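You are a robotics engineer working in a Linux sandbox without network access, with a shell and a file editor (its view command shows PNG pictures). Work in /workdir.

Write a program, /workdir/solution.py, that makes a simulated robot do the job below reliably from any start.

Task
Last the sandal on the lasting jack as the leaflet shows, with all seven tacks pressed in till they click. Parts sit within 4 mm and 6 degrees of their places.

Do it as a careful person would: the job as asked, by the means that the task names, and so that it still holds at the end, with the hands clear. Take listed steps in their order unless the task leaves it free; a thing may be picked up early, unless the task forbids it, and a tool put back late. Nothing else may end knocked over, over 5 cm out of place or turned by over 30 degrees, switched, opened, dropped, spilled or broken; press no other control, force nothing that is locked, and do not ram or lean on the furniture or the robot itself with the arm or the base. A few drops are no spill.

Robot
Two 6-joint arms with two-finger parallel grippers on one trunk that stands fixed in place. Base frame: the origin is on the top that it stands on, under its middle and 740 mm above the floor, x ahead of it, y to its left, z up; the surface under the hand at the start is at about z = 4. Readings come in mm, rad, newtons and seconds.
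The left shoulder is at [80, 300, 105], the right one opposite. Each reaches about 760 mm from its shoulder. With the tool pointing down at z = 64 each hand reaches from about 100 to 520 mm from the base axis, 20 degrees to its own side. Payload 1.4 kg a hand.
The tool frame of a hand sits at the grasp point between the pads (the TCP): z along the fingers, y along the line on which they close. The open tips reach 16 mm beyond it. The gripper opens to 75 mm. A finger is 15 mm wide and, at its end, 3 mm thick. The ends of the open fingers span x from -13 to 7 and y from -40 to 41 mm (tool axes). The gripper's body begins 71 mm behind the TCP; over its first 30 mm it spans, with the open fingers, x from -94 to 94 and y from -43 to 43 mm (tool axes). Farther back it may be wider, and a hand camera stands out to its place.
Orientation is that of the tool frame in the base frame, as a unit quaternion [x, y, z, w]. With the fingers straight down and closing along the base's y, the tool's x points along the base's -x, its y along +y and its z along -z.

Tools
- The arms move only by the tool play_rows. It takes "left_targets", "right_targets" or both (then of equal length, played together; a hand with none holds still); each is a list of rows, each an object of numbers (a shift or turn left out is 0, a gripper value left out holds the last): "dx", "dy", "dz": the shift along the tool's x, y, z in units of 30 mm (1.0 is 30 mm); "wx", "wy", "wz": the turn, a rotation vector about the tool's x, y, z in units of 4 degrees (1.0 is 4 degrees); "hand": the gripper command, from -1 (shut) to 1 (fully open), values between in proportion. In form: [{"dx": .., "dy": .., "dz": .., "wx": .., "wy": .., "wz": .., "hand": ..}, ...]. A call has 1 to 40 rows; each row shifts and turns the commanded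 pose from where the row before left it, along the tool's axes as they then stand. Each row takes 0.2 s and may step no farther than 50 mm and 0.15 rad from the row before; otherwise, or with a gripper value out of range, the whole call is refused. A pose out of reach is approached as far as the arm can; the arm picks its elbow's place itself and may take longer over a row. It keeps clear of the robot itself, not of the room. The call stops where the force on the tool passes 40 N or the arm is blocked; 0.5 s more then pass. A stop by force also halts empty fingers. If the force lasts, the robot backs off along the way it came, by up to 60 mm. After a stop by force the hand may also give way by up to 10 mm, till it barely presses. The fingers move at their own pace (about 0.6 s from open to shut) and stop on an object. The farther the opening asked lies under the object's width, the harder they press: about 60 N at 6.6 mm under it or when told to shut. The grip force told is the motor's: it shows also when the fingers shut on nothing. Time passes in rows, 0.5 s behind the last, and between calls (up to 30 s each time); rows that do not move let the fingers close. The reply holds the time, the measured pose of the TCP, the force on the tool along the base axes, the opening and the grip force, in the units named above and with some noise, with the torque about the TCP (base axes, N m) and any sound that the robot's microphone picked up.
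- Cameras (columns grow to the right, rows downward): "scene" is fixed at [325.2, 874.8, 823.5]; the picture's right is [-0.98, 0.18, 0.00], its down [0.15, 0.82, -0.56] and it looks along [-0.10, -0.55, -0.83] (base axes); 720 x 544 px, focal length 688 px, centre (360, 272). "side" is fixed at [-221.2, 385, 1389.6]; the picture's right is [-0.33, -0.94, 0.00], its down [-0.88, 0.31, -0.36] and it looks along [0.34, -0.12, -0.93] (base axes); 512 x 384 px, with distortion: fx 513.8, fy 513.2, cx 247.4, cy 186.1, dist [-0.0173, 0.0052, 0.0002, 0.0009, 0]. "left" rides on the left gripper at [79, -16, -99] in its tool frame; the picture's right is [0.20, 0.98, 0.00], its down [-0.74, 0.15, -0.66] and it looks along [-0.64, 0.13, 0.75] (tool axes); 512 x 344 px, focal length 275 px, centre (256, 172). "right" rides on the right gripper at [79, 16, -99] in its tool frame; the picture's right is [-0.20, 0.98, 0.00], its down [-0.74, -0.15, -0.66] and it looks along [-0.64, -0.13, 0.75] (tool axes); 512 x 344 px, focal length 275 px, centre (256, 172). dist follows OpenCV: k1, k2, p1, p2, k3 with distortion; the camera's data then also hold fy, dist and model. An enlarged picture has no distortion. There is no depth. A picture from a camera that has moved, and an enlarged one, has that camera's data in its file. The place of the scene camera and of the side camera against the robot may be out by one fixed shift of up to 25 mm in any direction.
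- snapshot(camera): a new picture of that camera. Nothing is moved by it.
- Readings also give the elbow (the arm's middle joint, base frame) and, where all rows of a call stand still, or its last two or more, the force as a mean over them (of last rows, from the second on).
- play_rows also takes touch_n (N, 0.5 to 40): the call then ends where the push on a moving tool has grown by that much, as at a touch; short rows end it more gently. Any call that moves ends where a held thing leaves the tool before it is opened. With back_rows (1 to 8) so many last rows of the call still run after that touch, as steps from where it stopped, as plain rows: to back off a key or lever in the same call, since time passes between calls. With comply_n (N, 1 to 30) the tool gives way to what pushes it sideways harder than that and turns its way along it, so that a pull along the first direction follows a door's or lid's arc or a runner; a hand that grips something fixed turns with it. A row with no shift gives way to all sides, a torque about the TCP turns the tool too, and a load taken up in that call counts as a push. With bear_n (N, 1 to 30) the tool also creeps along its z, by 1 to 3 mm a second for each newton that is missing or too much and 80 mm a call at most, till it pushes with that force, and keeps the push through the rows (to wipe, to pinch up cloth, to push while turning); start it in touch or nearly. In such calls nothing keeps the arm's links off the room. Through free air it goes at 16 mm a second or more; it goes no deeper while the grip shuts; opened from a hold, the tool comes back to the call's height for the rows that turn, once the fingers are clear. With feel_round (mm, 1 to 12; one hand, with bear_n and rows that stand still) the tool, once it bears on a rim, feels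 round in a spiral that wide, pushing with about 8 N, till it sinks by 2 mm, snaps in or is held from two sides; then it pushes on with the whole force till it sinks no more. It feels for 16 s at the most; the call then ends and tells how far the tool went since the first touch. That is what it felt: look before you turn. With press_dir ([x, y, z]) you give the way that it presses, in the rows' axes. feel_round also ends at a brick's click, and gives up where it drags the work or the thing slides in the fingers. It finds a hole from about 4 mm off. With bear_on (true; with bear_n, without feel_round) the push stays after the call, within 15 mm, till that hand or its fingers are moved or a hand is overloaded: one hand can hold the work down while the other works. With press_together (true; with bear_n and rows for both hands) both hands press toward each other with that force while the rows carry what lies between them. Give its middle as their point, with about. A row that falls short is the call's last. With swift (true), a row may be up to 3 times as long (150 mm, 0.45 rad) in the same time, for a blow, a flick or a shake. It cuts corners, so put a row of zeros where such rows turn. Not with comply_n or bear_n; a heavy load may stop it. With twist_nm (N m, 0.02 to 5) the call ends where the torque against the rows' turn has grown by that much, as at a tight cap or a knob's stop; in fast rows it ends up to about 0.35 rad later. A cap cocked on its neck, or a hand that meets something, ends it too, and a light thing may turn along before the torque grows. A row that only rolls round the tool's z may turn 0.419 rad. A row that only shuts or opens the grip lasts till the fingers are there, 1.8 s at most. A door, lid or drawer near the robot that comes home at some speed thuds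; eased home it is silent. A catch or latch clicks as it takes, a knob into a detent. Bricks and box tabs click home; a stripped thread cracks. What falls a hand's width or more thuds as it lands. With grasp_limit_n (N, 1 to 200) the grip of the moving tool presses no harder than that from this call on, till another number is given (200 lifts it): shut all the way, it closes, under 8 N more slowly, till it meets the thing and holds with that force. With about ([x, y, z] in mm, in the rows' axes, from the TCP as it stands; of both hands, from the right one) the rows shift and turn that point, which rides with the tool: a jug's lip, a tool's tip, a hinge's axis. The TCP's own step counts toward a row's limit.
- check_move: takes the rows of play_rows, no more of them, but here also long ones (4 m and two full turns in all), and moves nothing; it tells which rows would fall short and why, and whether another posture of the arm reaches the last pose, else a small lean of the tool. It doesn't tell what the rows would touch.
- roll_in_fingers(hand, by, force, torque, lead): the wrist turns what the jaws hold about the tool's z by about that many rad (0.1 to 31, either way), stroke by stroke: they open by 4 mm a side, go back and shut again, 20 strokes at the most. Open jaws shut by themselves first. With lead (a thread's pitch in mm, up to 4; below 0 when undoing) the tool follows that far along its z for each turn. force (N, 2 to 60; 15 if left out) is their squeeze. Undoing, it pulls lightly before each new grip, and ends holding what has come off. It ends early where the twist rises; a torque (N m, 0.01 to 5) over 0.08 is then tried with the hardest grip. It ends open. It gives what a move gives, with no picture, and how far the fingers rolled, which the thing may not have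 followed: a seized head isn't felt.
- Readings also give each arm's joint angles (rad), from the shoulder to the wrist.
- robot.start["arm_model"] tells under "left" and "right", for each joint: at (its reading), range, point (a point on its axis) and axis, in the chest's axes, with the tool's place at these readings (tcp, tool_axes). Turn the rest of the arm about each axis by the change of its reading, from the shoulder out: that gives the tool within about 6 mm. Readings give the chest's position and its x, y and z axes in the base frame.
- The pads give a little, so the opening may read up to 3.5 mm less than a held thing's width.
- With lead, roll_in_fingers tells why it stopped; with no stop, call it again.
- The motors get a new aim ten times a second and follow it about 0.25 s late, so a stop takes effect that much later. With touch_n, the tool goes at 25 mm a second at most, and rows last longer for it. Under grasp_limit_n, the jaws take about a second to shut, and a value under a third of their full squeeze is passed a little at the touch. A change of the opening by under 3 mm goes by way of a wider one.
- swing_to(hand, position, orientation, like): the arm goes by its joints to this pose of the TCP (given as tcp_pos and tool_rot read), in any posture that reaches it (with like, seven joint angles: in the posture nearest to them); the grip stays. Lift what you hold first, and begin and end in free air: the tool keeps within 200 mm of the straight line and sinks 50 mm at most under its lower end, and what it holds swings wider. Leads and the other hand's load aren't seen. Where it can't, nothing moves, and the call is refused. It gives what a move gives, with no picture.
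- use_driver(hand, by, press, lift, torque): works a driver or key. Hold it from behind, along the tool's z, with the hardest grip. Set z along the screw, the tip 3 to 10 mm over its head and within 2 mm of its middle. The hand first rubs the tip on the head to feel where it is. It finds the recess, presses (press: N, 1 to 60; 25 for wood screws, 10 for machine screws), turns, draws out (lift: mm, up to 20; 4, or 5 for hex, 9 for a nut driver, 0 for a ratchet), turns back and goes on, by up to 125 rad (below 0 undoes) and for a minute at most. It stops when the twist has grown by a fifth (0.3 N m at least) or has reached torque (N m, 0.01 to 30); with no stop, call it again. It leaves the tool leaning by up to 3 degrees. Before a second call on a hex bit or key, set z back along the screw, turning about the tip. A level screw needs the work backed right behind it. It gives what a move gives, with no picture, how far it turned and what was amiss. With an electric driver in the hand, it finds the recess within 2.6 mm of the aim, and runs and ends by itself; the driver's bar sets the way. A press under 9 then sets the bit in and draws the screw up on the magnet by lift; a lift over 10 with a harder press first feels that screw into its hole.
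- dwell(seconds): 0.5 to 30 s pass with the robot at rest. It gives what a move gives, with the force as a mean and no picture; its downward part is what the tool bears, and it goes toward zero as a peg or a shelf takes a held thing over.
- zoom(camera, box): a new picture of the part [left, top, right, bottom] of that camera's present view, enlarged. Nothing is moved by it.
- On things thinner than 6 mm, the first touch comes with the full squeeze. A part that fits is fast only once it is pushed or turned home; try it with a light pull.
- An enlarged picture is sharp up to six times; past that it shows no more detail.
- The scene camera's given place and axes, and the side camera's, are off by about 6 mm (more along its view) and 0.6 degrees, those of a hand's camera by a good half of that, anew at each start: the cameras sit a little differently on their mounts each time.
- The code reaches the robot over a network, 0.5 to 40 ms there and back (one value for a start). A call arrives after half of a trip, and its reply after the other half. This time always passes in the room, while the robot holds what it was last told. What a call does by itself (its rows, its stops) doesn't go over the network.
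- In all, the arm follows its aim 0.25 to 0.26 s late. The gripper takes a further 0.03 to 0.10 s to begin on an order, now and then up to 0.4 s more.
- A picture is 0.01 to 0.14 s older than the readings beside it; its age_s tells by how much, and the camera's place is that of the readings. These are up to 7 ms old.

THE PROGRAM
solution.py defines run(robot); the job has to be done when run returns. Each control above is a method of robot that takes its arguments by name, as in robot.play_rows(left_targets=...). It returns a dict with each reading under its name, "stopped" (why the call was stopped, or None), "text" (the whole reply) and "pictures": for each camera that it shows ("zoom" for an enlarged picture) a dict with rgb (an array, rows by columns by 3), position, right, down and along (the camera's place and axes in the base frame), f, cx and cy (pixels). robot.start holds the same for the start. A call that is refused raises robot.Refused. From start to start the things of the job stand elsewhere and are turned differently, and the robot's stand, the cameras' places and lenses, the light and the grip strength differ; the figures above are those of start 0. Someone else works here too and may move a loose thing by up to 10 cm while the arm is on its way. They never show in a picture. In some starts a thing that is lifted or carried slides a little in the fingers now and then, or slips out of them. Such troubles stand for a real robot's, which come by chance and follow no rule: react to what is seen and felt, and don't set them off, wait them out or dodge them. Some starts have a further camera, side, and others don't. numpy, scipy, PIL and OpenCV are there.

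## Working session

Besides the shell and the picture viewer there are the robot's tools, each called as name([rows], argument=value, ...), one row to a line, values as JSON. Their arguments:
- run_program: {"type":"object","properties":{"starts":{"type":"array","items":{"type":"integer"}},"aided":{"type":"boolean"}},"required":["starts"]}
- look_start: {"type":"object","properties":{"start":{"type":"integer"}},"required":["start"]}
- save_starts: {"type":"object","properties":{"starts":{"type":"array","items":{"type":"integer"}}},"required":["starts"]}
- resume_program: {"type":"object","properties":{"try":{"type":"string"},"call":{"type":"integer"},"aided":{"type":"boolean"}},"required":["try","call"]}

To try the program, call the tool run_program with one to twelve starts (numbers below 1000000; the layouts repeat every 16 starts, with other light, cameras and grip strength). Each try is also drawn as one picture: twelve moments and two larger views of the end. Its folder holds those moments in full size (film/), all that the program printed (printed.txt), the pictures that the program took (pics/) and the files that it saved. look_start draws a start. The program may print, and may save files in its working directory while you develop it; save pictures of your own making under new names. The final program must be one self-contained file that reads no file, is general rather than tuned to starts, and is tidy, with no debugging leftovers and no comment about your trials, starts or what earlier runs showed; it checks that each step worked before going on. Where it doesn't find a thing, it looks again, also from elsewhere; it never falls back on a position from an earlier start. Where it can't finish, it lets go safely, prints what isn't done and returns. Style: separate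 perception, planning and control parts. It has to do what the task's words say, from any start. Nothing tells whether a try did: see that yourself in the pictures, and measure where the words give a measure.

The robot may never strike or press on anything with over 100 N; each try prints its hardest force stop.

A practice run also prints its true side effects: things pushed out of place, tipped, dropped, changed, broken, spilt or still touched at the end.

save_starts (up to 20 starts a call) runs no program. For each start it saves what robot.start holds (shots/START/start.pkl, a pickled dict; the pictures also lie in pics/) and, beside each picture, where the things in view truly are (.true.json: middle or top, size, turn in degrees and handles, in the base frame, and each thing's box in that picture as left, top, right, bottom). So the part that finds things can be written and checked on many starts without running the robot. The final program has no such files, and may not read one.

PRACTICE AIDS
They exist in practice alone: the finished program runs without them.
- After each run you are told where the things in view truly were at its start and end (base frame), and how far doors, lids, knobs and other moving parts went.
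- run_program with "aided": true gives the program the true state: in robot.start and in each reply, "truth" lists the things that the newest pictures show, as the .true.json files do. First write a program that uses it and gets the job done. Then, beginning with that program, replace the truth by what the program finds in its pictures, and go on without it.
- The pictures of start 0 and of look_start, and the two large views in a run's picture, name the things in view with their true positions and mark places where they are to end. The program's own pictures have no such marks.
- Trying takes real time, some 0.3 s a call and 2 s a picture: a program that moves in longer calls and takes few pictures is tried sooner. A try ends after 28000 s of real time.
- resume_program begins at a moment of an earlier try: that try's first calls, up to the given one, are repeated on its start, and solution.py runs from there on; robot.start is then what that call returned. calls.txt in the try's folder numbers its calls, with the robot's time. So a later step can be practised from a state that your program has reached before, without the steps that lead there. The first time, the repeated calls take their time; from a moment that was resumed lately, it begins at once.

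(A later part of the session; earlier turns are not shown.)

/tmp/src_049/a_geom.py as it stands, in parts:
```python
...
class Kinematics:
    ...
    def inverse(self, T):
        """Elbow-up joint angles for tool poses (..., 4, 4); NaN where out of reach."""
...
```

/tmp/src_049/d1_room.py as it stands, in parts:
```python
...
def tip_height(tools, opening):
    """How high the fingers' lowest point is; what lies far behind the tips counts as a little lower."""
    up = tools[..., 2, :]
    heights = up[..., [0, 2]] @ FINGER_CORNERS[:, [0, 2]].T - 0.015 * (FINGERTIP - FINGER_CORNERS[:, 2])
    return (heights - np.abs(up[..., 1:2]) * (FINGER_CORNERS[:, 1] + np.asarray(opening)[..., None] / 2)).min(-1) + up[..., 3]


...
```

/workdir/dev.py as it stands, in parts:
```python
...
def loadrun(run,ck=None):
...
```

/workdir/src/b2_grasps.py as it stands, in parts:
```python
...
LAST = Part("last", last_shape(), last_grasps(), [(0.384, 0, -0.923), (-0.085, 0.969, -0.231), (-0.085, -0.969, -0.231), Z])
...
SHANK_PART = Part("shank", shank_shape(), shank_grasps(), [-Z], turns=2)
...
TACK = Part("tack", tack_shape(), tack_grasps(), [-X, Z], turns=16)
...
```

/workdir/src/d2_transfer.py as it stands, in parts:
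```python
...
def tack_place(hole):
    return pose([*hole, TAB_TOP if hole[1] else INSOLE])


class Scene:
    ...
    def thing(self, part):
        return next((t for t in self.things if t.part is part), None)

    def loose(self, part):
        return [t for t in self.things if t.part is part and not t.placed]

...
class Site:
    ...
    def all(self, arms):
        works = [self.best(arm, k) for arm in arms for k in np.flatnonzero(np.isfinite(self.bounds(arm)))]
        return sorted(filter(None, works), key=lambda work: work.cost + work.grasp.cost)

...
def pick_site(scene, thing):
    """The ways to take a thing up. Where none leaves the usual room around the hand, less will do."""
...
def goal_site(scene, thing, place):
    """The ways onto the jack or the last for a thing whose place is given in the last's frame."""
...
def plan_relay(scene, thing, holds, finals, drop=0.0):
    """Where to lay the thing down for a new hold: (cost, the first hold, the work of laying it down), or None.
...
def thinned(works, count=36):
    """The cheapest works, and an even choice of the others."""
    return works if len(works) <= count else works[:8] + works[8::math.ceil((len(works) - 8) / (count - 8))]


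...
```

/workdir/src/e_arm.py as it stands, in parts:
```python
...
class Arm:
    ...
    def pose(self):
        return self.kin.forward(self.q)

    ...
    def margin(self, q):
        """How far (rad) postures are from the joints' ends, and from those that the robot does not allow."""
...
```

```bash
cd /workdir && cat src/h_job.py
```

```text
# ======================================================================
# Control: bringing a held thing to its place, by sight
# ======================================================================

class Mounting:
    """A held thing on its way onto the jack or the last (the base). The other arm watches from the side.

    Poses of the thing, and the focus (the points that matter most once it is in place), are in the base's frame.
    """

    def __init__(self, job, work, place, focus, border):
        self.job, self.scene, self.work, self.thing, self.arm = job, job.scene, work, work.arm.held, work.arm
        self.shape, self.base = self.scene.base_for(self.thing)
        self.way = inv(self.base) @ work.way
        self.focus, self.border = np.array(focus, float), border
        self.views, self.offsets, self.touched = [], {}, False
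        self.own = apply(inv(self.way[-1] if place is None else place), focus)
        self.along = X if self.thing.part in SLIDING else Z

    def tool(self, T):
        """The tool pose that gives the thing this pose on the base."""
        return self.base @ T @ inv(self.arm.in_hand)

    def miss(self, T):
        """How far the thing's points of the focus are from where the pose T puts them."""
        return apply(inv(self.base) @ self.thing.pose, self.own) - apply(T, self.own)

    def look(self, arm):
        return arm.look(np.r_[apply(self.base, self.focus), apply(self.thing.pose, self.own)], self.border)

    def look_from_both(self):
        return [self.look(arm) for arm in (self.arm.partner, self.arm) if not arm.parked]

    def measure_afresh(self, reach, goal):
        """Measures from the sides that tell most, for a thing that is next lined up at the goal.

        These pictures are kept, since one side alone tells little of depth. After a touch they count for the base only.
        """
        watcher, self.views, self.touched = self.arm.partner, [], False
        tools = np.array([self.arm.pose, self.tool(goal), self.tool(self.way[-1])])
        focus = apply(self.base @ goal, self.own)
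        for q in plan_watch(self.scene, watcher, (self.shape, self.base), focus, tools, self.base[:3, :3] @ self.along):
            if joint_span(q, watcher.q) > 1:
                offset = self.offsets.get(watcher.hand.stand, np.eye(4))
                self.job.go(watcher, q, OPEN)
                self.offsets[watcher.hand.stand] = offset
            self.views.append(self.look(watcher))
        self.views.append(self.look(self.arm))
        self.fit([], reach)

    def measure(self):
        self.fit(self.look_from_both(), 3)

    def fit(self, fresh, reach):
        """Updates the poses of the base and of the thing in the fingers; they may be off by about reach (mm)."""
        arm, part, views, found = self.arm, self.thing.part, self.views + fresh, []
        for reach, slipped in zip(reach * np.array([1, 1.6, 0.6, 2.8]), [self.touched] * 3 + [True]):
            slipped = slipped and bool(fresh)
            offsets, sigma = dict(self.offsets), (reach / 9 if slipped else 1) * np.array([4, 1.5, 4, 0.05, 0.15, 0.05])
            bodies = [Body(self.shape, self.base, (4, 4, 3, 0.012, 0.012, 0.03)),
                      Body(part.mesh, arm.in_hand, sigma, arm.name, self.views if slipped else ())]
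            base, held = fit_shapes(bodies, views, reach, samples=450, offsets=offsets)
            say("  measured %d %.2f %.2f | %.2f %.2f w%.2f" % (len(views), base.support, base.seen, held.support, held.seen, held.weakest), "base", (apply(inv(self.base) @ base.pose, self.focus) - self.focus).mean(0).round(1), (rotvec(inv(self.base) @ base.pose) / DEG).round(1), "held", (apply(held.pose, self.own) - apply(arm.in_hand, self.own)).mean(0).round(1), (rotvec(held.pose @ inv(arm.in_hand)) / DEG).round(1), base.slips.get(arm.partner.hand.stand))  #D
            base.support *= self.scene.may_bear(part, base.pose)
            found.append((base.support + held.support + held.weakest / 2 - 0.03 * len(found) - 0.1 * slipped, base, held, offsets))
            if base.support > 0.55 and held.weakest > (0.58 if fresh else 0.7):
                break
        _, base, held, self.offsets = max(found, key=lambda fit: fit[0])
        for view in fresh or views:  #D
            draw("m", view, [(self.shape, base.drawn[view]), (part.mesh, held.drawn[view])])  #D
        if base.support < 0.45:
            raise Trouble(f"the place for the {part.name} is not where it was")
        if held.support < 0.45:
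            raise Trouble(f"the {part.name} is not held as it should be")
        self.base = base.pose
        arm.hold(self.thing, held.pose)
        if part is not LAST:
            self.scene.move_assembly(base.pose)

    def come_near(self):
        self.job.reach(self.arm, self.tool(self.way[0]))
        self.measure_afresh(5, self.way[1])

    def line_up(self, T, within=0.5):
        """Moves the thing freely to a pose, and corrects it by sight."""
        self.arm.move([self.tool(T)], 8)
        for _ in range(3):
            self.settle(T, within)
            if self.touched:
                self.measure_afresh(4, T)
            else:
                self.measure()
            miss = self.miss(T)
            say("  lined up", miss.round(1).tolist())  #D
            if np.linalg.norm(miss - 0.7 * np.outer(miss @ self.along, self.along), axis=1).max() < 1.6 * within:
                return
        self.settle(T, within)

    def settle(self, T, within, **options):
        point = apply(self.arm.in_hand, self.own.mean(0))
        self.arm.settle(self.tool(T), point, within, self.base[:3, :3] @ self.along, **options)

    def go_on(self, poses, step=4):
        """Moves the thing on through poses, where it may touch. Returns how far it stays from the last one."""
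        self.touched = True
        self.arm.move([self.tool(T) for T in poses], step, free=False)
        say("  short", self.miss(poses[-1]).round(1).tolist(), (rotvec(inv(self.base @ poses[-1]) @ self.thing.pose) / DEG).round(1), self.arm.force)  #D
        return self.miss(poses[-1]).mean(0)

    def thread(self, above, depth, circles=(0.8, 1.4, 2.0)):
        """Lowers the thing from a pose by a depth at which holes and pins have met.

        Where it is held up, it feels round in circles; if that fails, it is lifted and tried again a little aside.
        """
        inside = shifted(above, -depth * Z)
        for aside in np.r_[[0 * Z, 0 * Z], 1.2 * compass(4)]:
            self.line_up(shifted(above, aside))
            short = self.go_on([shifted(inside, aside)])
            for radius in circles:
                if short[2] > 1.7:
                    short = self.go_on(shifted(inside, aside + radius * compass(8)[np.r_[0:8, 0]]), 1.0)
            self.measure()
            miss = self.miss(inside)
            say("  threaded", miss.round(1).tolist())  #D
            if miss[:, 2].max() < 2.2 and np.linalg.norm(miss[:, :2], axis=1).max() < 3:
                return
        raise Trouble(f"the {self.thing.part.name} does not go on")

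    def slide(self, place):
        """Slides the thing along the sole to its place. Where it catches, it goes back and on again at another height."""
        for lift in (1.5, 0.5, 2.6, 1.5):
            along = self.miss(place).mean(0)[0]
            for share in (1, 0.5, 0) if abs(along) > 20 else (1, 0):
                short, sideways, _ = self.go_on([shifted(place, [share * along, 0, lift])], 6)
                if abs(sideways) > 5:
                    raise Trouble(f"the {self.thing.part.name} is pushed aside")
            if short * np.sign(along) < 3:
                return
            self.go_on([shifted(place, [short + 6 * np.sign(along), 0, lift])])
        raise Trouble(f"the {self.thing.part.name} does not slide home")

    def press_in(self, entry):
        """Presses the held tack in. Its tip enters the tab's hole, which lies aside by the entry, and draws that along.

        Where the tip is held up, the tack is lifted, measured and tried again a little aside.
        """
        arm, seat = self.arm, shifted(self.way[-1], -2 * Z)
        for aside in np.r_[[0 * Z, 0 * Z], 1.8 * compass(4)]:
            self.line_up(shifted(self.way[1], entry + aside), 0.4)
            height = 12.2 + self.go_on([shifted(seat, entry + aside + 12.2 * Z)])[2]
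            self.settle(shifted(seat, aside + height * Z), 0.6, tries=3, free=False)
            arm.snapped, aim = False, aside + 9 * Z
            for force, highest in ((4, np.inf), (6.5, 9.3), (9.5, np.inf)):
                bend = arm.press([self.tool(shifted(seat, aim))], arm.in_hand[:3, 3], -force * Z)
                miss = self.miss(seat)[0]
                say("  pressed", force, miss.round(1), round(bend, 1), arm.force, arm.snapped)  #D
                if arm.snapped:
                    return
                if miss[2] + bend > highest:
                    break
                aim = miss - 3 * Z
            else:
                return
            arm.relax()
        raise Trouble("the tack does not go in")

    def release(self, rest):
        """Lets go of the thing, which is to settle in the pose rest. Returns the pose in which it is then seen."""
        guesses = [rest, inv(self.base) @ self.thing.pose]
        self.job.let_go(self.arm, self.work)
        self.thing.pose, self.border = self.base @ rest, self.border + 10
        seen = self.scene.inspect(self.thing, guesses, self.views + self.look_from_both(), self.views, self.offsets)
        if seen is None:
            self.job.seek_again(self.thing)
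            raise Trouble(f"the {self.thing.part.name} has not stayed where it was put")
        return seen


# ======================================================================
# The job
# ======================================================================

def laid_flat(T, z):
    return pose([T[0, 3], T[1, 3], z], rot(Z * math.atan2(T[1, 0], T[0, 0])))


def misfit(T, place, points):
    """By how much the pose T has these points off their places, at the most: sideways and in height.

    Nothing can lie lower than its place, so half of that is put down to the measurement.
    """
    off = apply(T @ inv(place), points) - points
    return np.linalg.norm(off[:, :2], axis=1).max(), np.maximum(off[:, 2], -off[:, 2] / 2).max()


def tab_holes(part):
    return np.array([(x, y, TAB_TOP) for x, y in HOLES[part.name] if y])


class Job(Handling):
    MOST_TRIES = 12

    def __init__(self, robot):
        super().__init__(robot)
        self.tries, self.pushes, self.cleared = collections.Counter(), collections.Counter(), False
        self.heard, self.clicked = set(), set()     # the holes at which a tack has been heard to click, and is known to be home

    def mount_last(self, last):
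        work = self.fetch(last, goal_site(self.scene, last, pose()))
        checkpoint(self, "last held")  #D
        mounting = Mounting(self, work, None, [(-19.5, 0, 61), (19.5, 0, 61)], 75)
        mounting.come_near()
        mounting.thread(mounting.way[1], 10, ())
        for T in (mounting.way[2], shifted(LAST_ON_JACK, 6 * Z), LAST_ON_JACK):
            mounting.go_on([T])
        seen = mounting.release(LAST_ON_JACK)
        sideways, height = misfit(seen, LAST_ON_JACK, apply(LAST_ON_JACK, [(30, 0, -40), (110, 20, 0), (110, -20, 0)]))
        say("  verdict", sideways, height)  #D
        last.placed = bool(sideways < 4.5 and height < 3.5)

    def mount_sheet(self, thing):
        place, pins = PLACES[thing.part], np.array([(x, 0, 8) for x in PINS])
        work = self.fetch(thing, goal_site(self.scene, thing, place))
        checkpoint(self, thing.part.name + " held")  #D
        mounting = Mounting(self, work, None, pins, 60 if thing.part is INSOLE_PART else 35)
        mounting.come_near()
        mounting.thread(mounting.way[1], 8)
        rest = laid_flat(mounting.way[-1], place[2, 3])
        seen = mounting.release(rest)
        say("  verdict", misfit(seen, rest, pins), misfit(seen, rest, apply(rest, thing.part.corners)))  #D
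        if max(misfit(seen, rest, pins)) < 2.5 and max(misfit(seen, rest, apply(rest, thing.part.corners))) < 6:
            thing.pose, thing.placed = self.scene.thing(LAST).pose @ place, True

    def hang(self, thing):
        """Slides a strap or the heel piece onto the last, as far as the hold allows."""
        place = PLACES[thing.part]
        work = self.fetch(thing, goal_site(self.scene, thing, place))
        checkpoint(self, thing.part.name + " held")  #D
        mounting = Mounting(self, work, place, tab_holes(thing.part), 45)
        say("  way", mounting.way[:, :3, 3].round(1).tolist())  #D
        mounting.come_near()
        mounting.line_up(mounting.way[1], 0.7)
        mounting.go_on(mounting.way[2:], 6)
        mounting.measure()
        if abs(mounting.miss(mounting.way[-1]).mean(0)[1]) > 6:
            raise Trouble(f"the {thing.part.name} is pushed aside")
        if gap(mounting.way[-1], place)[0] < 1:
            mounting.along = Z
            mounting.line_up(shifted(place, 1.0 * Z))
        mounting.release(laid_flat(inv(mounting.base) @ thing.pose, TAB_TOP))

    def slide_home(self, thing):
        """Takes a strap or the heel piece where it hangs on the last, and slides it to its place."""
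        place = PLACES[thing.part]
        plan = plan_direct(self.arms, *slide_sites(self.scene, thing, place))
        if plan is None:
            raise Trouble(f"no hand can slide the {thing.part.name} home")
        _, take, work = plan
        try:
            if not self.close_on(thing, take):
                raise Trouble(f"the {thing.part.name} is not held as it should be")
            mounting = Mounting(self, work, place, tab_holes(thing.part), 45)
            mounting.measure_afresh(5, place)
            mounting.slide(place)
            mounting.along = Z
            mounting.line_up(shifted(place, 1.0 * Z))
        except Trouble:
            if take.arm.held:
                self.let_go(take.arm, take)
            raise
        mounting.release(laid_flat(inv(mounting.base) @ thing.pose, TAB_TOP))

    def mount_piece(self, thing):
        """One stage in bringing a strap or the heel piece to its place. The more tries it has had, the less it must be true."""
        last, place = self.scene.thing(LAST), PLACES[thing.part]

        def within(sideways, height):
            off = misfit(inv(last.pose) @ thing.pose, place, tab_holes(thing.part))
            say("  verdict", np.round(off, 1))  #D
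            return thing in self.scene.lying() and off[0] < sideways and off[1] < height

        tolerance = min(1.0 + 0.3 * self.tries[thing.part, None], 3.0)
        if not within(90, 9):
            self.hang(thing)
        elif not within(tolerance - 0.5, 2.5):
            self.slide_home(thing)
        if within(tolerance, 2.5):
            thing.pose, thing.placed = last.pose @ laid_flat(inv(last.pose) @ thing.pose, TAB_TOP), True

    def choose_tack(self, goal):
        """The tack in a hand, or else the one that is best got to the goal."""
        tacks = self.scene.loose(TACK)
        held = [arm.held for arm in self.arms if arm.held in tacks]
        plans = [] if held else [plan_direct(self.arms, pick_site(self.scene, tack), goal) for tack in tacks]
        say("  tack costs", [plan and round(plan[0], 1) for plan in plans])  #D
        return held[0] if held else tacks[np.argmin([(plan[0] if plan else 20) + 3 * len(t.missed) for plan, t in zip(plans, tacks)])]

    def tab_offset(self, piece, hole, mounting):
        """By how much a hole of a strap or the heel piece lies aside of its place."""
        last = self.scene.thing(LAST)
        seen = self.scene.inspect(piece, [inv(last.pose) @ piece.pose], mounting.views, (), mounting.offsets)
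        flat = laid_flat(inv(last.pose) @ piece.pose, TAB_TOP)
        off = (apply(flat @ inv(PLACES[piece.part]), [*hole, 0]) - [*hole, 0]) * [1, 1, 0]
        say("  tab offset", off.round(1))  #D
        piece.pose, mounting.shape = last.pose @ flat, self.scene.assembly()
        if (seen is None or np.linalg.norm(off) > 3.5) and not self.tacked(piece):
            piece.placed = False
            raise Trouble(f"the {piece.part.name} has shifted")
        return off

    def tacked(self, thing):
        """Whether a thing is held by a tack that is home, or is one."""
        if thing.part is TACK:
            return any(self.scene.tack_at(hole) is thing for hole in self.clicked)
        return any(thing.part is INSOLE_PART or hole[1] and hole in HOLES.get(thing.part.name, []) for hole in self.clicked)

    def judge_tack(self, tack, hole, seen):
        """Notes whether a tack that is seen in this pose on the last stands in its hole, and whether it is home."""
        off = seen[:3, 3] - tack_place(hole)[:3, 3]
        say("  verdict", off.round(1), hole in self.heard)  #D
        tack.placed = bool(np.linalg.norm(off[:2]) < 3.5 and seen[2, 2] > 0.97)
        if tack.placed and off[2] < 1.3 + 0.5 * self.pushes[hole] and (hole in self.heard or self.pushes[hole] > 1):
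            self.clicked.add(hole)
            tack.pose = self.scene.thing(LAST).pose @ tack_place(hole)

    def set_tack(self, part, hole):
        """Presses a tack into one of the holes that go with a part. A tack that is stuck there is drawn out first."""
        place = tack_place(hole)
        tack = self.scene.tack_at(hole)
        if tack:
            tack.placed, self.pushes[hole] = False, 0
        goal = goal_site(self.scene, tack or self.scene.loose(TACK)[0], place)
        tack = tack or self.choose_tack(goal)
        work = self.fetch(tack, goal)
        checkpoint(self, "tack held")  #D
        mounting = Mounting(self, work, None, [apply(place, -TACK_PIN * Z)], 34)
        mounting.come_near()
        mounting.press_in(0.6 * self.tab_offset(self.scene.thing(part), hole, mounting) if hole[1] else 0 * Z)
        try:
            seen = mounting.release(shifted(mounting.way[-1], -0.5 * Z))
        finally:
            self.heard |= {hole} if work.arm.snapped else set()
        self.judge_tack(tack, hole, seen)

    def push_home(self, tack, hole):
        """Presses on a tack that stands in its hole with the shut fingertips."""
        tack.placed, last = True, self.scene.thing(LAST)
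        work = next(iter(push_site(self.scene, tack).all(self.arms)), None)
        if work is None:
            raise Trouble("no hand can press on the tack")
        arm, on_last = work.arm, inv(last.pose) @ work.way[-1] @ work.grasp.pose
        self.reach(arm, shifted(last.pose @ on_last, -30 * work.direction), 0)
        fit = fit_shape(self.scene.assembly(), last.pose, [arm.look(tack.middle[None], 45)], 6, (4, 4, 2, 0.01, 0.01, 0.02))
        if fit.support < 0.45:
            raise Trouble("the last is not where it was")
        self.scene.move_assembly(fit.pose)
        tool, point = last.pose @ on_last, apply(inv(work.grasp.pose), (TACK_HEAD + 3) * Z)
        arm.move([tool], 8)
        arm.settle(tool, point, 0.8)
        arm.snapped = False
        for force in (4, 9, 15, 22):
            arm.press([shifted(arm.pose, -5 * Z)], point, -force * Z)
            say("  pushed", force, (arm.pose[:3, 3] - tool[:3, 3]).round(1), arm.force, arm.snapped)  #D
            if arm.snapped:
                break
        arm.back_out()
        self.pushes[hole] += 1
        seen = tack_place(hole)
        if arm.snapped:
            self.heard.add(hole)
        else:
            seen = self.scene.inspect(tack, [inv(last.pose) @ tack.pose, seen], self.view_closely(tack.middle, 20))
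        if seen is None:
            tack.placed = False
            self.seek_again(tack)
        else:
            self.judge_tack(tack, hole, seen)

    def clear_the_way(self):
        """Sets aside what lies where the mounted last would keep the hands from it."""
        for thing in self.scene.lying():
            if thing.part is not LAST and thing in self.scene.things and under_the_work(self.scene, thing):
                self.set_aside(thing)
        self.cleared = True

    def audit(self):
        """Looks whether all that was put in place is still there; what is not counts as loose or as lost."""
        last, views = self.scene.thing(LAST), self.view_sandal()
        seat = self.scene.jack @ LAST_ON_JACK
        fits = [fit_shape(self.scene.assembly(), T, views, reach, (5, 5, 3, 0.02, 0.02, 0.04), [(JACK, self.scene.jack)])
                for T, reach in ((last.pose, 4), (seat, 5), (seat, 10))]
        whole = max(fits, key=lambda fit: fit.support + self.scene.may_bear(INSOLE_PART, fit.pose))
        say("  audit", round(whole.support, 2), dpose(last.pose, whole.pose), dpose(seat, whole.pose))  #D
        self.scene.move_assembly(whole.pose if self.scene.may_bear(INSOLE_PART, whole.pose) else seat)
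        for thing in [t for t in self.scene.things if t.placed and not self.tacked(t)]:
            part, before = thing.part, thing.pose
            fit = fit_shape(part.mesh, before, views, 3, (3, 3, 1.5, 0.02, 0.02, 0.05), self.scene.blockers(thing))
            colour = np.mean([shade(part, fit.pose, view, LAST) for view in views])
            say("  audit", part.name, round(fit.support, 2), round(fit.seen, 2), round(colour, 2), dpose(before, fit.pose))  #D
            if thing is last:
                if max(fit.support, whole.support) < 0.3:
                    raise Trouble("the last is not where it was")
            elif fit.seen > 0.3 and (fit.support < 0.42 or colour < -0.1 or gap(before, fit.pose)[0] > 3):
                thing.placed = False
                self.seek_again(thing)

    def steps_left(self):
        """The leaflet's steps that are not done: a part, and the hole if a tack is to go through it."""
        placed = [thing.part for thing in self.scene.things if thing.placed]
        return [(part, hole) for part in PLACES for hole in [None] * (part not in placed) + HOLES.get(part.name, [])
                if hole not in self.clicked]

    def do_step(self, part, hole):
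        say("STEP", part.name, hole, self.tries[part, hole])  #D
        needed = TACK if hole else part
        for arm in self.arms:
            if arm.held and arm.held.part is not needed:
                self.set_aside(arm.held)
        standing = hole and self.scene.tack_at(hole)
        if standing and self.pushes[hole] < 3:
            self.push_home(standing, hole)
        elif not (standing or self.scene.loose(needed)) or len(self.scene.lost) > self.sought:
            self.find_missing(needed)
            report(self)  #D
        elif not self.cleared:
            self.clear_the_way()
        elif hole:
            self.tries[part, hole] += 1
            self.set_tack(part, hole)
        else:
            self.tries[part, hole] += 1
            mount = self.mount_last if part is LAST else self.mount_piece if part in SLIDING else self.mount_sheet
            mount(self.scene.thing(part))

    def take_bearings(self, setbacks):
        """After a setback, or if something was heard to fall, puts the hands in order and checks the sandal."""
        if setbacks or any(arm.thudded for arm in self.arms):
            self.recover(afresh=setbacks > 1)
            for arm in self.arms:
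                arm.thudded = False
            if any(thing.placed for thing in self.scene.things):
                self.audit()

    def do(self):
        """Works through the steps. After a setback a step is tried again."""
        setbacks = []
        while self.steps_left() and max(len(setbacks), self.tries[self.steps_left()[0]]) < self.MOST_TRIES:
            try:
                self.take_bearings(len(setbacks))
                self.do_step(*self.steps_left()[0])
                if not self.steps_left():
                    self.audit()
                setbacks = []
            except (Trouble, self.robot.Refused) as trouble:
                say("TROUBLE", trouble)  #D
                setbacks.append(trouble)
            checkpoint(self, "after step")  #D
        if self.steps_left():
            raise setbacks[-1] if setbacks else Trouble("a part does not come to its place")

    def withdraw(self):
        """Lays down what the hands still hold, and takes them clear."""
        with contextlib.suppress(Trouble):
            self.recover(afresh=True)
        for arm in self.arms + self.arms:
            if not arm.parked:
                with contextlib.suppress(Trouble):
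                    self.park(arm)


def run(robot):
    job = Job(robot)
    try:
        job.survey()
        job.do()
    except (Trouble, robot.Refused) as trouble:
        left = [f"the tack at {hole} mm" if hole else f"the {part.name}" for part, hole in job.steps_left()]
        print(f"Stopped, as {trouble}. Not in place: {', '.join(left)}.")
    job.withdraw()
```

```bash
cd /workdir && cat src/g_hands.py src/f_look.py
```

```text
# ======================================================================
# Control: taking things up, changing the hold, and bringing them to their places
# ======================================================================

class Handling(Lookout):
    def refit(self, thing, views, reach):
        """Updates the pose of a thing that is not in the hand which took the pictures."""
        leaning = all(abs(np.dot(rest[2, :3], thing.pose[2, :3])) < 0.995 for rest in thing.part.rests) and thing.part is not TACK
        tilt = 0.06 if leaning else 0.015
        fit = fit_shape(thing.part.mesh, thing.pose, views, reach, (8, 8, 2.5, tilt, tilt, 0.15), self.scene.blockers(thing))
        say("  refit", thing.part.name, round(fit.support, 2), round(fit.seen, 2), (thing.part.middle(fit.pose) - thing.middle).round(1), dpose(thing.pose, fit.pose))  #D
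        draw("refit", views[-1], [(thing.part.mesh, fit.pose)])  #D
        if fit.support < 0.45 or fit.seen < min(0.15, 6 / thing.part.radius) or shade(thing.part, fit.pose, views[-1]) < -0.3:
            return False
        thing.pose = fit.pose
        return True

    def seek_again(self, thing):
        """Looks for a thing around where it was."""
        self.views = []
        fit = self.examine(thing.part, thing.middle, [thing.pose], [thing])
        twin = any(t.part is thing.part and np.linalg.norm(t.middle - t.part.middle(fit.pose)) < 9 for t in self.scene.lying([thing]))
        if fit.merit > 0.68 and not twin:
            thing.pose = fit.pose
        else:
            self.scene.lose(thing)

    def feel_in_hand(self, arm, views, reach):
        """Updates the pose of the held thing in the fingers. Returns False if the pictures show that it is not there."""
        part = arm.held.part
        turns = np.array([0.04, 0.12, 0.04]) * (0.001 if part is TACK else 1)
        fit = fit_shape(part.mesh, arm.in_hand, views, reach, (3, 0.7, 3, *turns), self.scene.blockers(arm.held), arm.name)
        say("  in hand", part.name, round(fit.support, 2), round(fit.seen, 2), dpose(arm.in_hand @ pose(inv(arm.in_hand)[:3, 3]), fit.pose @ pose(inv(arm.in_hand)[:3, 3])))  #D
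        draw("inhand", views[-1], [(part.mesh, views[-1].hand.tool @ fit.pose)])  #D
        if fit.seen < 0.12 or fit.support < 0.4:
            return fit.seen < 0.12
        sight = unit(part.middle(fit.pose) - arm.calibration.mount()[:3, 3]) * (part is TACK)      # too small to tell its distance
        arm.hold(arm.held, shifted(fit.pose, sight * np.dot(sight, part.middle(arm.in_hand) - part.middle(fit.pose))))
        return True

    def size_up(self, thing, work, earlier=()):
        """Brings the open hand over a thing, or after an earlier look nearer to it, and measures it. Returns all the views."""
        arm, (back, reach) = work.arm, (16, 3) if earlier else (45, 8)
        before = thing.pose = thing.pose if earlier else work.way[-1]
        tool = shifted(thing.pose @ work.grasp.pose, -back * work.direction)
        if earlier:
            arm.move([tool])
        else:
            self.reach(arm, tool, work.opening)
        views = [*earlier, arm.look(apply(thing.pose, thing.part.corners), reach + 4)]
        if not self.refit(thing, views, reach):
            arm.back_out(14)
            self.seek_again(thing)
            thing.missed += [work.grasp.pose] * int(np.linalg.norm(thing.middle - thing.part.middle(before)) < 8)
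            raise Trouble(f"the {thing.part.name} is not where it was")
        if thing.part is TACK:
            thing.pose = spun_like(thing.pose, before)
        return views

    def close_on(self, thing, work, views=None):
        """Brings the open hand to a thing, by sight, and shuts it. Returns whether the fingers hold something."""
        arm, grasp = work.arm, work.grasp
        self.size_up(thing, work, views or self.size_up(thing, work))
        tool = thing.pose @ grasp.pose
        touching = grasp.touching and (thing.part is not INSOLE_PART or thing.lowest < 6)
        above = shifted(tool, -2.5 * touching * work.direction)
        arm.move([above], 7, free=False)
        arm.settle(above, within=0.8, along=0.7 * work.direction, tries=4, free=False)
        if touching:
            arm.touch_down(work.direction, 2.5)
        arm.grip(0, 60 if thing.part is LAST or thing.part is TACK and 5 < grasp.width < 20 else 25)
        self.views = []
        in_hand = inv(arm.pose) @ thing.pose
        say("  shut", thing.part.name, arm.opening, _STATE["reply"][arm.name + "_gripper_force"], "for", round(grasp.width, 1), dpose(tool, arm.pose))  #D
        arm.grasp = grasp
        arm.hold(thing, squeezed(in_hand, inv(grasp.pose)))
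        return grasp.width - 5.5 < arm.opening < grasp.width * 1.1 + 3

    def take(self, thing, goal, waiting=()):
        """Takes a thing up, after what hinders that. It is planned anew if the robot or a close look speaks against it."""
        waiting = [*waiting, thing]
        while other := hindrance(self.scene, thing, waiting):
            self.set_aside(other, waiting)
            waiting.append(other)
        for _ in range(14):
            work = plan_pick(self.scene, thing, goal)
            if work is None:
                break
            arm, tool = work.arm, work.way[-1] @ work.grasp.pose
            self.make_way(arm)
            if arm.may_reach(tool, work.opening):
                say("PICK", thing.part.name, arm.name, "width %.1f open %.1f cost %.2f+%.2f" % (work.grasp.width, work.opening, work.cost, work.grasp.cost), tool[:3, 2])  #D
                views = self.size_up(thing, work)
                as_planned = np.less(gap(tool, thing.pose @ work.grasp.pose), (2.5, 0.06)).all()
                if as_planned or pick_site(self.scene, thing).work(arm, work.grasp):
                    return self.pick(thing, work, views)
        self.seek_again(thing)
        raise Trouble(f"no hand can get at the {thing.part.name}")

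    def pick(self, thing, work, views):
        arm = work.arm
        if self.close_on(thing, work, views):
            start = arm.pose
            arm.move([shifted(start, T[:3, 3] - work.way[-1][:3, 3]) for T in work.way[-2::-1]], 10)
            arm.trail = []
            if self.feel_in_hand(arm, [arm.look(apply(thing.pose, thing.part.corners))], 4):
                return
            arm.move([shifted(start, 2 * Z)], 10, free=False)
        thing.missed.append(work.grasp.pose)
        self.let_go(arm, work)
        self.seek_again(thing)
        raise Trouble(f"the {thing.part.name} is not held as it should be")

    def let_go(self, arm, work):
        """Opens the hand and draws it back."""
        arm.hold(None)
        with contextlib.suppress(Stopped):
            arm.relax()
        arm.grip(work.opening)
        arm.trail = [plan_retreat(self.scene, arm, work.direction)]
        arm.back_out(12)

    def lay_down(self, work):
        arm, thing = work.arm, work.arm.held
        say("LAY", thing.part.name, work.way[-1][:3, 3])  #D
        self.reach(arm, work.way[0] @ inv(arm.in_hand))
        tool = work.way[-1] @ inv(arm.in_hand)
        arm.move([shifted(tool, (4 - min(tip_height(tool, work.grasp.width), 0)) * Z)], 10)
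        arm.touch_down(-Z, 4)
        self.let_go(arm, work)
        thing.pose, self.views = work.way[-1], []
        if not self.refit(thing, [arm.look(apply(thing.pose, thing.part.corners), 12)], 8):
            self.seek_again(thing)
        if thing not in self.scene.things:
            raise Trouble(f"the {thing.part.name} is lost")

    def set_aside(self, thing, waiting=()):
        """Lays a thing down on a free part of the bench."""
        say("SET ASIDE", thing.part.name)  #D
        thing.asides += 1
        if thing in self.scene.lying():
            self.take(thing, None, waiting)
        work = plan_laying_down(self.scene, next(arm for arm in self.arms if arm.held is thing))
        if work is None:
            raise Trouble(f"there is no room to lay the {thing.part.name} down")
        self.lay_down(work)

    def recover(self, afresh):
        """Draws the hands back into free air and checks what they hold. To start afresh, they lay it down."""
        for arm in self.arms:
            arm.back_out()
        for arm in self.arms:
            thing = arm.held
            if thing and arm.opening < arm.grasp.width - 7:
                say("LOST", thing.part.name)  #D
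                arm.hold(None)
                self.scene.lose(thing)
                self.views = []
            elif thing and (not self.feel_in_hand(arm, [arm.look(apply(thing.pose, thing.part.corners), 15)], 8) or afresh):
                if work := plan_laying_down(self.scene, arm):
                    self.lay_down(work)

    def hand_over(self, giver, T, goal):
        """Holds the thing up in the pose T, and has the other hand take it with a grasp that works at the goal."""
        thing, taker = giver.held, giver.partner
        say("HAND OVER", thing.part.name, T[:3, 3])  #D
        self.reach(giver, T @ inv(giver.in_hand))
        site = handover_site(self.scene, thing.part, thing.pose, giver, giver.q, giver.grasp, self.scene.hard_clouds([thing]))
        plan = plan_direct([taker], site, goal)
        if plan is None:
            raise Trouble(f"the {taker.name} hand cannot get at the {thing.part.name}")
        if not self.close_on(thing, plan[1]):
            self.let_go(taker, plan[1])
            giver.hold(thing, giver.in_hand)
            raise Trouble(f"the {taker.name} hand has missed the {thing.part.name}")
        self.let_go(giver, Work(giver, giver.grasp, None, thing.pose[:3, :3] @ giver.grasp.approach, giver.grasp.width + 12, 0))
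        self.park(giver)
        self.feel_in_hand(taker, [taker.look(apply(thing.pose, thing.part.corners))], 5)

    def fetch(self, thing, goal):
        """Gets a thing into a hand, with a hold that works at the goal. Returns the work to be done there."""
        for _ in range(7):
            if thing not in self.scene.things:
                raise Trouble(f"the {thing.part.name} is lost")
            arm = next((arm for arm in self.arms if arm.held is thing), None)
            if arm is None:
                self.take(thing, goal)
                continue
            hold = present_hold(arm)
            work = goal.work(arm, hold.grasp) or goal.eased(1.8).work(arm, hold.grasp)
            if any(arm.thudded for arm in self.arms):
                raise Trouble("something has fallen")
            if work:
                return work
            change = plan_change_of_hold(self.scene, thing, [hold], goal)
            if change is None:
                self.set_aside(thing)
            elif isinstance(change[2], Work):
                self.lay_down(change[2])
            else:
                self.hand_over(arm, change[2], goal)
        raise Trouble(f"no hold on the {thing.part.name} suits its place")


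# ======================================================================
# Control: moving the arms about, and looking for things
# ======================================================================

SURVEY = {"left": [(0.22, -0.25, 1.81, 1.37, 1.15, 0.24), (0.47, -0.21, 1.64, 1.14, 0.95, 1.48), (0.49, 0.06, 1.76, 0.82, 1.03, 1.55),
                   (0.69, 0.43, 1.12, 1.17, 0.94, 1.37), (0.82, 0.06, 1.45, 1.41, 1.42, 1.76), (0.91, 0.01, 1.64, 1.12, 2.12, -1.0),
                   (0.89, -0.52, 2.07, 1.07, 2.08, -1.6), (1.01, 0.09, 1.66, 1.33, 2.24, -1.75)],
          "right": [(0.55, 0.39, 1.16, 1.36, 1.0, 0.4), (0.56, -0.44, 1.81, 1.34, 1.18, 0.81), (0.27, -0.41, 2.15, 0.96, 0.96, 1.76),
                    (0.18, 0.01, 1.53, 1.36, 0.84, 1.66), (0.79, 0.53, 1.02, 1.45, 0.97, 1.18), (1.02, -0.07, 1.84, 1.42, 2.29, -0.94),
                    (0.97, 0.3, 1.35, 0.98, 2.23, -1.72), (1.03, -0.41, 1.74, 1.31, 2.1, -1.69)]}


class Lookout:
    """Moves the arms through free air and keeps the scene up to date."""

    def __init__(self, robot):
        self.robot = robot
        self.arms = [Arm(robot, "left"), Arm(robot, "right")]
        self.arms[0].partner, self.arms[1].partner = self.arms[::-1]
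        self.scene = Scene(self.arms)
        self.views = []     # the pictures of the bench taken since anything on it was last moved
        self.sought = 0     # how many of the lost things have been searched for

    def make_way(self, arm):
        if not arm.partner.parked and not arm.partner.held:
            self.park(arm.partner)

    def go(self, arm, q, opening=None):
        if q is not PARK:
            self.make_way(arm)
        if arm.margin(q) < 0:
            raise Trouble(f"the {arm.name} arm cannot reach that far")
        other, load = arm.partner, apply(arm.in_hand, arm.held.part.sketch) if arm.held else None
        free = posture_room(arm, q[None], arm.opening, Obstacles(arm_clouds(other, other.q, other.opening)))[0] > -3
        route = free and plan_route(arm, q, max(arm.opening, opening or 0), self.scene.around(arm), load)
        if not route:
            arm.barred += [q] * (q is not PARK)
            raise Trouble(f"the {arm.name} arm finds no free route")
        arm.travel(route, opening)

    def reach(self, arm, tool, opening=None):
        self.go(arm, arm.kin.inverse(tool), opening)

    def park(self, arm):
        self.go(arm, PARK)
        arm.parked = True

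    def survey(self):
        """Calibrates the arms on the bench, finds the jack, and levels the base frame by it."""
        for arm in self.arms:
            arm.travel([arm.q - [0, 0.27, 0, 0, 0, 0]])
        for turn in (0, 0.25, -0.25):
            for arm in self.arms:
                for q in SURVEY[arm.name]:
                    self.go(arm, np.array(q) + [turn, 0, 0, 0, 0, 0])
                    self.views.append(arm.look())
                arm.learn_camera([view for view in self.views if view.calibration is arm.calibration])
            support = calibrate(self.views)
            jack = find_jack(self.views)
            say("calibration", support, "jack", jack.merit, jack.pose[:3, 3])  #D
            if np.median(support) > 40 and jack.merit > 0.5:
                break
        else:
            raise Trouble("the lasting jack is not to be seen")
        self.scene.jack = pose(jack.pose[:3, 3] * [1, 1, 0], rot(Z * math.atan2(jack.pose[1, 0], jack.pose[0, 0])))
        for arm in self.arms:
            arm.level(self.scene.jack @ inv(jack.pose))
        for view in self.views:
            view.update()

    def peek(self, middle, radius, earlier=(), zoom=False):
        """A picture of a place from a free hand, from another side than the earlier ones."""
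        plan = plan_view(self.scene, [arm for arm in self.arms if not arm.held], middle, radius, earlier)
        if plan is None:
            return []
        if not plan[0].partner.parked:
            self.park(plan[0].partner)
        self.go(*plan, OPEN)
        self.views.append(plan[0].look(middle[None] if zoom else None, 1.5 * radius + 12))
        return self.views[-1:]

    def cover(self, hunting=False, visited=None, most=8):
        """Takes pictures of the parts of the bench that the present ones show least."""
        visited = [] if visited is None else visited
        for _ in range(most):
            place, lack = blind_spot(self.views, self.scene.jack, self.scene.footprints(), visited, hunting)
            say("  blind spot", place.round(), round(lack, 2))  #D
            if lack < 0.3 and not hunting:
                break
            self.peek(place, 70, best_views(self.views, place, 30, 2))
            visited.append(place)

    def view_closely(self, middle, radius):
        """Enlarged pictures of a place from two sides."""
        views = self.peek(middle, radius, zoom=True)
        views += self.peek(middle, radius, views, zoom=True)
        if not views:
            raise Trouble("no hand is free to look")
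        return views

    def examine(self, part, middle, expected=(), without=()):
        """The best fit of a part near a place."""
        views = self.view_closely(middle, part.radius)
        blockers = [(BENCH, self.scene.jack)] + [(t.part.mesh, t.pose) for t in self.scene.lying(without) if t.part is not TACK]
        fit = Search(part, middle, views, [(LEAFLET, self.scene.jack)], blockers).best(expected)
        say("  examined", part.name, middle.round(), part.middle(fit.pose).round(), round(fit.support, 2), round(fit.merit, 2))  #D
        return fit

    def view_sandal(self):
        return self.view_closely(apply(self.scene.thing(LAST).pose, LAST.centre * [1, 1, 0]), 75)

    def take_stock(self, part, rejected, **where):
        """Adds to the scene what the present pictures show of a kind of part; doubtful ones get a closer look."""
        for fit in self.scene.find(part, self.views, self.scene.missing(part), rejected, **where):
            middle = part.middle(fit.pose)
            if 0.42 < fit.merit < SURE:
                fit = self.examine(part, middle, [fit.pose])
            twin = any(t.part is part and np.linalg.norm(t.middle - part.middle(fit.pose)) < 9 for t in self.scene.lying())
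            if fit.merit > 0.68 and not twin:
                self.scene.things.append(Thing(part, fit.pose))
            else:
                rejected.append(middle)

    def find_missing(self, needed, rounds=6):
        """Looks for all that is not in the scene, till at least the needed kind of part is at hand."""
        rejected, visited, self.sought = collections.defaultdict(list), [], len(self.scene.lost)
        self.cover(most=12)
        for attempt in range(rounds):
            for part in (LAST, INSOLE_PART, HEEL, BAND, VAMP, SHANK_PART, TACK):
                if self.scene.missing(part) > 0:
                    self.take_stock(part, rejected[part], everywhere=attempt % 3 == 2)
                if self.scene.missing(part) > 0 and attempt % 3 == 1 and any(t.placed for t in self.scene.things):
                    self.view_sandal()
                    self.take_stock(part, rejected[part], on_sole=True)
            at_hand = any(t.part is needed and not t.placed for t in self.scene.things)
            if at_hand and (attempt >= 2 or not any(self.scene.missing(part) > 0 for part in PARTS)):
                return
            self.cover(True, visited, 2)
        raise Trouble(f"no {needed.name} is to be seen")
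```

```bash
cd /workdir && grep -h "STEP\|TROUBLE\|LAY\|ASIDE\|HAND\|PICK" runs/049_start32/log.txt | cut -c1-150 | head -40; cat > t_a.py <<'E'
from devscene import *
job,V=loadrun('049_start32','0128'); s=job.scene; t=s.thing(LAST)
print(t.middle, [a.held for a in s.arms])
g=goal_site(s,t,pose())
for w in g.all(s.arms)[:12]: print(w.arm.name, round(w.cost,2), round(w.grasp.cost,2), w.grasp.pose[:3,3].round(), w.grasp.pose[:3,2].round(2), w.way[0][:3,2].round(2), w.arm.margin(w.arm.kin.inverse(w.way@w.grasp.pose)).round(2))
job,V=loadrun('049_start44','0734'); s=job.scene
for t in s.loose(TACK):
    g=goal_site(s,t,tack_place((34,16))); H=pick_site(s,t).all(s.arms); print(t.middle,len(H))
    for drop in (0,2,4,6,9):
        r=plan_relay(s,t,thinned(H),thinned(g.all(s.arms)),drop); print(drop,r and (round(r[0],1),r[1].grasp.width,(t.pose@r[1].grasp.pose)[:3,2],tip_height(r[2].way[-1]@r[1].grasp.pose,12)))
job,V=loadrun('049_start33','0060'); s=job.scene; t=s.thing(SHANK_PART); holds=thinned(pick_site(s,t).all(s.arms)); r=plan_relay(s,t,holds,None); print(t.middle,r and (r[0],r[2].way[-1][:3,3]))
E
time python t_a.py
```

```text
  36   57s cpu 19| STEP last None 0
  82  210s cpu 88| STEP last None 0
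  82  210s cpu 89| SET ASIDE toe band
  82  210s cpu 89| PICK toe band left width 22.0 open 46.0 cost 0.00+0.00 [-0.06 -0.22 -0.97]
  92  232s cpu 90| LAY toe band [137.51  81.58  32.71]
 100  244s cpu 90| SET ASIDE vamp strap
 102  245s cpu 91| PICK vamp strap left width 2.9 open 26.9 cost 0.00+0.69 [ 0.17 -0.02 -0.99]
 120  258s cpu 91| LAY vamp strap [135.19 523.21  12.  ]
 128  271s cpu 92| STEP last None 0
 128  271s cpu 93| PICK last left width 51.6 open 75.0 cost 0.27+0.05 [ 0.01  0.26 -0.97]
 137  283s cpu 93| HAND OVER last [299.37  90.63 153.3 ]
 153  311s cpu 95| SET ASIDE last
 153  311s cpu 95| TROUBLE there is no room to lay the last down
 155  314s cpu 95| STEP last None 1
 156  323s cpu 95| TROUBLE the right arm was stopped: stopped in row 40 (right hand): the arm was blocked; the commanded pose is now the measured one
 157  323s cpu 96| STEP last None 2
 158  326s cpu 96| TROUBLE the right arm was stopped: stopped in row 9 (right hand): the arm was blocked; the commanded pose is now the measured one
 159  326s cpu 96| STEP last None 3
 159  326s cpu 96| SET ASIDE last
 159  326s cpu 97| TROUBLE there is no room to lay the last down
 160  326s cpu 97| STEP last None 4
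 160  326s cpu 98| SET ASIDE last
 160  326s cpu 98| TROUBLE there is no room to lay the last down
 161  326s cpu 98| STEP last None 5
 162  331s cpu 98| TROUBLE the right arm was stopped: stopped in row 4 (right hand): the arm was blocked; the commanded pose is now the measured one
 163  331s cpu 99| STEP last None 6
 164  333s cpu 99| TROUBLE the right arm was stopped: stopped in row 4 (right hand): the arm was blocked; the commanded pose is now the measured one
 165  333s cpu 99| STEP last None 7
 166  335s cpu 99| TROUBLE the right arm was stopped: stopped in row 4 (right hand): the arm was blocked; the commanded pose is now the measured one
 167  335s cpu 99| STEP last None 8
 168  337s cpu 99| TROUBLE the right arm was stopped: stopped in row 4 (right hand): the arm was blocked; the commanded pose is now the measured one
 169  337s cpu100| STEP last None 9
 169  337s cpu100| SET ASIDE last
 169  337s cpu100| TROUBLE there is no room to lay the last down
 170  337s cpu101| STEP last None 10
 171  341s cpu101| TROUBLE the right arm was stopped: stopped in row 5 (right hand): the arm was blocked; the commanded pose is now the measured one
 172  341s cpu101| STEP last None 11
 173  343s cpu101| TROUBLE the right arm was stopped: stopped in row 5 (right hand): the arm was blocked; the commanded pose is now the measured one
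[419.31 418.97  54.92] [None, None]
right 1.78 3.02 [153. -11. -20.] [-0.71  0.71  0.  ] [0. 0. 1.] [0.43 0.43 0.35 0.29]
right 1.47 3.95 [167. -11. -17.] [-0.71  0.71  0.  ] [0. 0. 1.] [0.43 0.43 0.34 0.27]
[382.4  180.24  13.41] 6
0 None
2 None
4 (np.float64(7.6), np.float64(2.5868626910316026), array([ 0.71, -0.01, -0.71]), np.float64(-2.197977037205751))
6 (np.float64(7.4), np.float64(2.5868626910316026), array([ 0.71, -0.01, -0.71]), np.float64(-2.197977037205751))
9 (np.float64(7.3), np.float64(2.5868626910316026), array([ 0.71, -0.01, -0.71]), np.float64(-2.197977037205751))
[221.36 263.74  12.94] 14
0 None
2 None
4 (np.float64(5.0), np.float64(2.5868626910316026), array([ 0.7 ,  0.02, -0.71]), np.float64(-2.197977037205751))
6 (np.float64(4.8), np.float64(2.5868626910316026), array([ 0.7 ,  0.02, -0.71]), np.float64(-2.197977037205751))
9 (np.float64(4.7), np.float64(2.5868626910316026), array([ 0.7 ,  0.02, -0.71]), np.float64(-2.197977037205751))
[ 257.57 -134.04    0.98] (np.float64(1.7032266114921284), array([120.32, -10.91,   1.55]))
real	0m11.471s
user	0m11.352s
sys	0m0.308s
```

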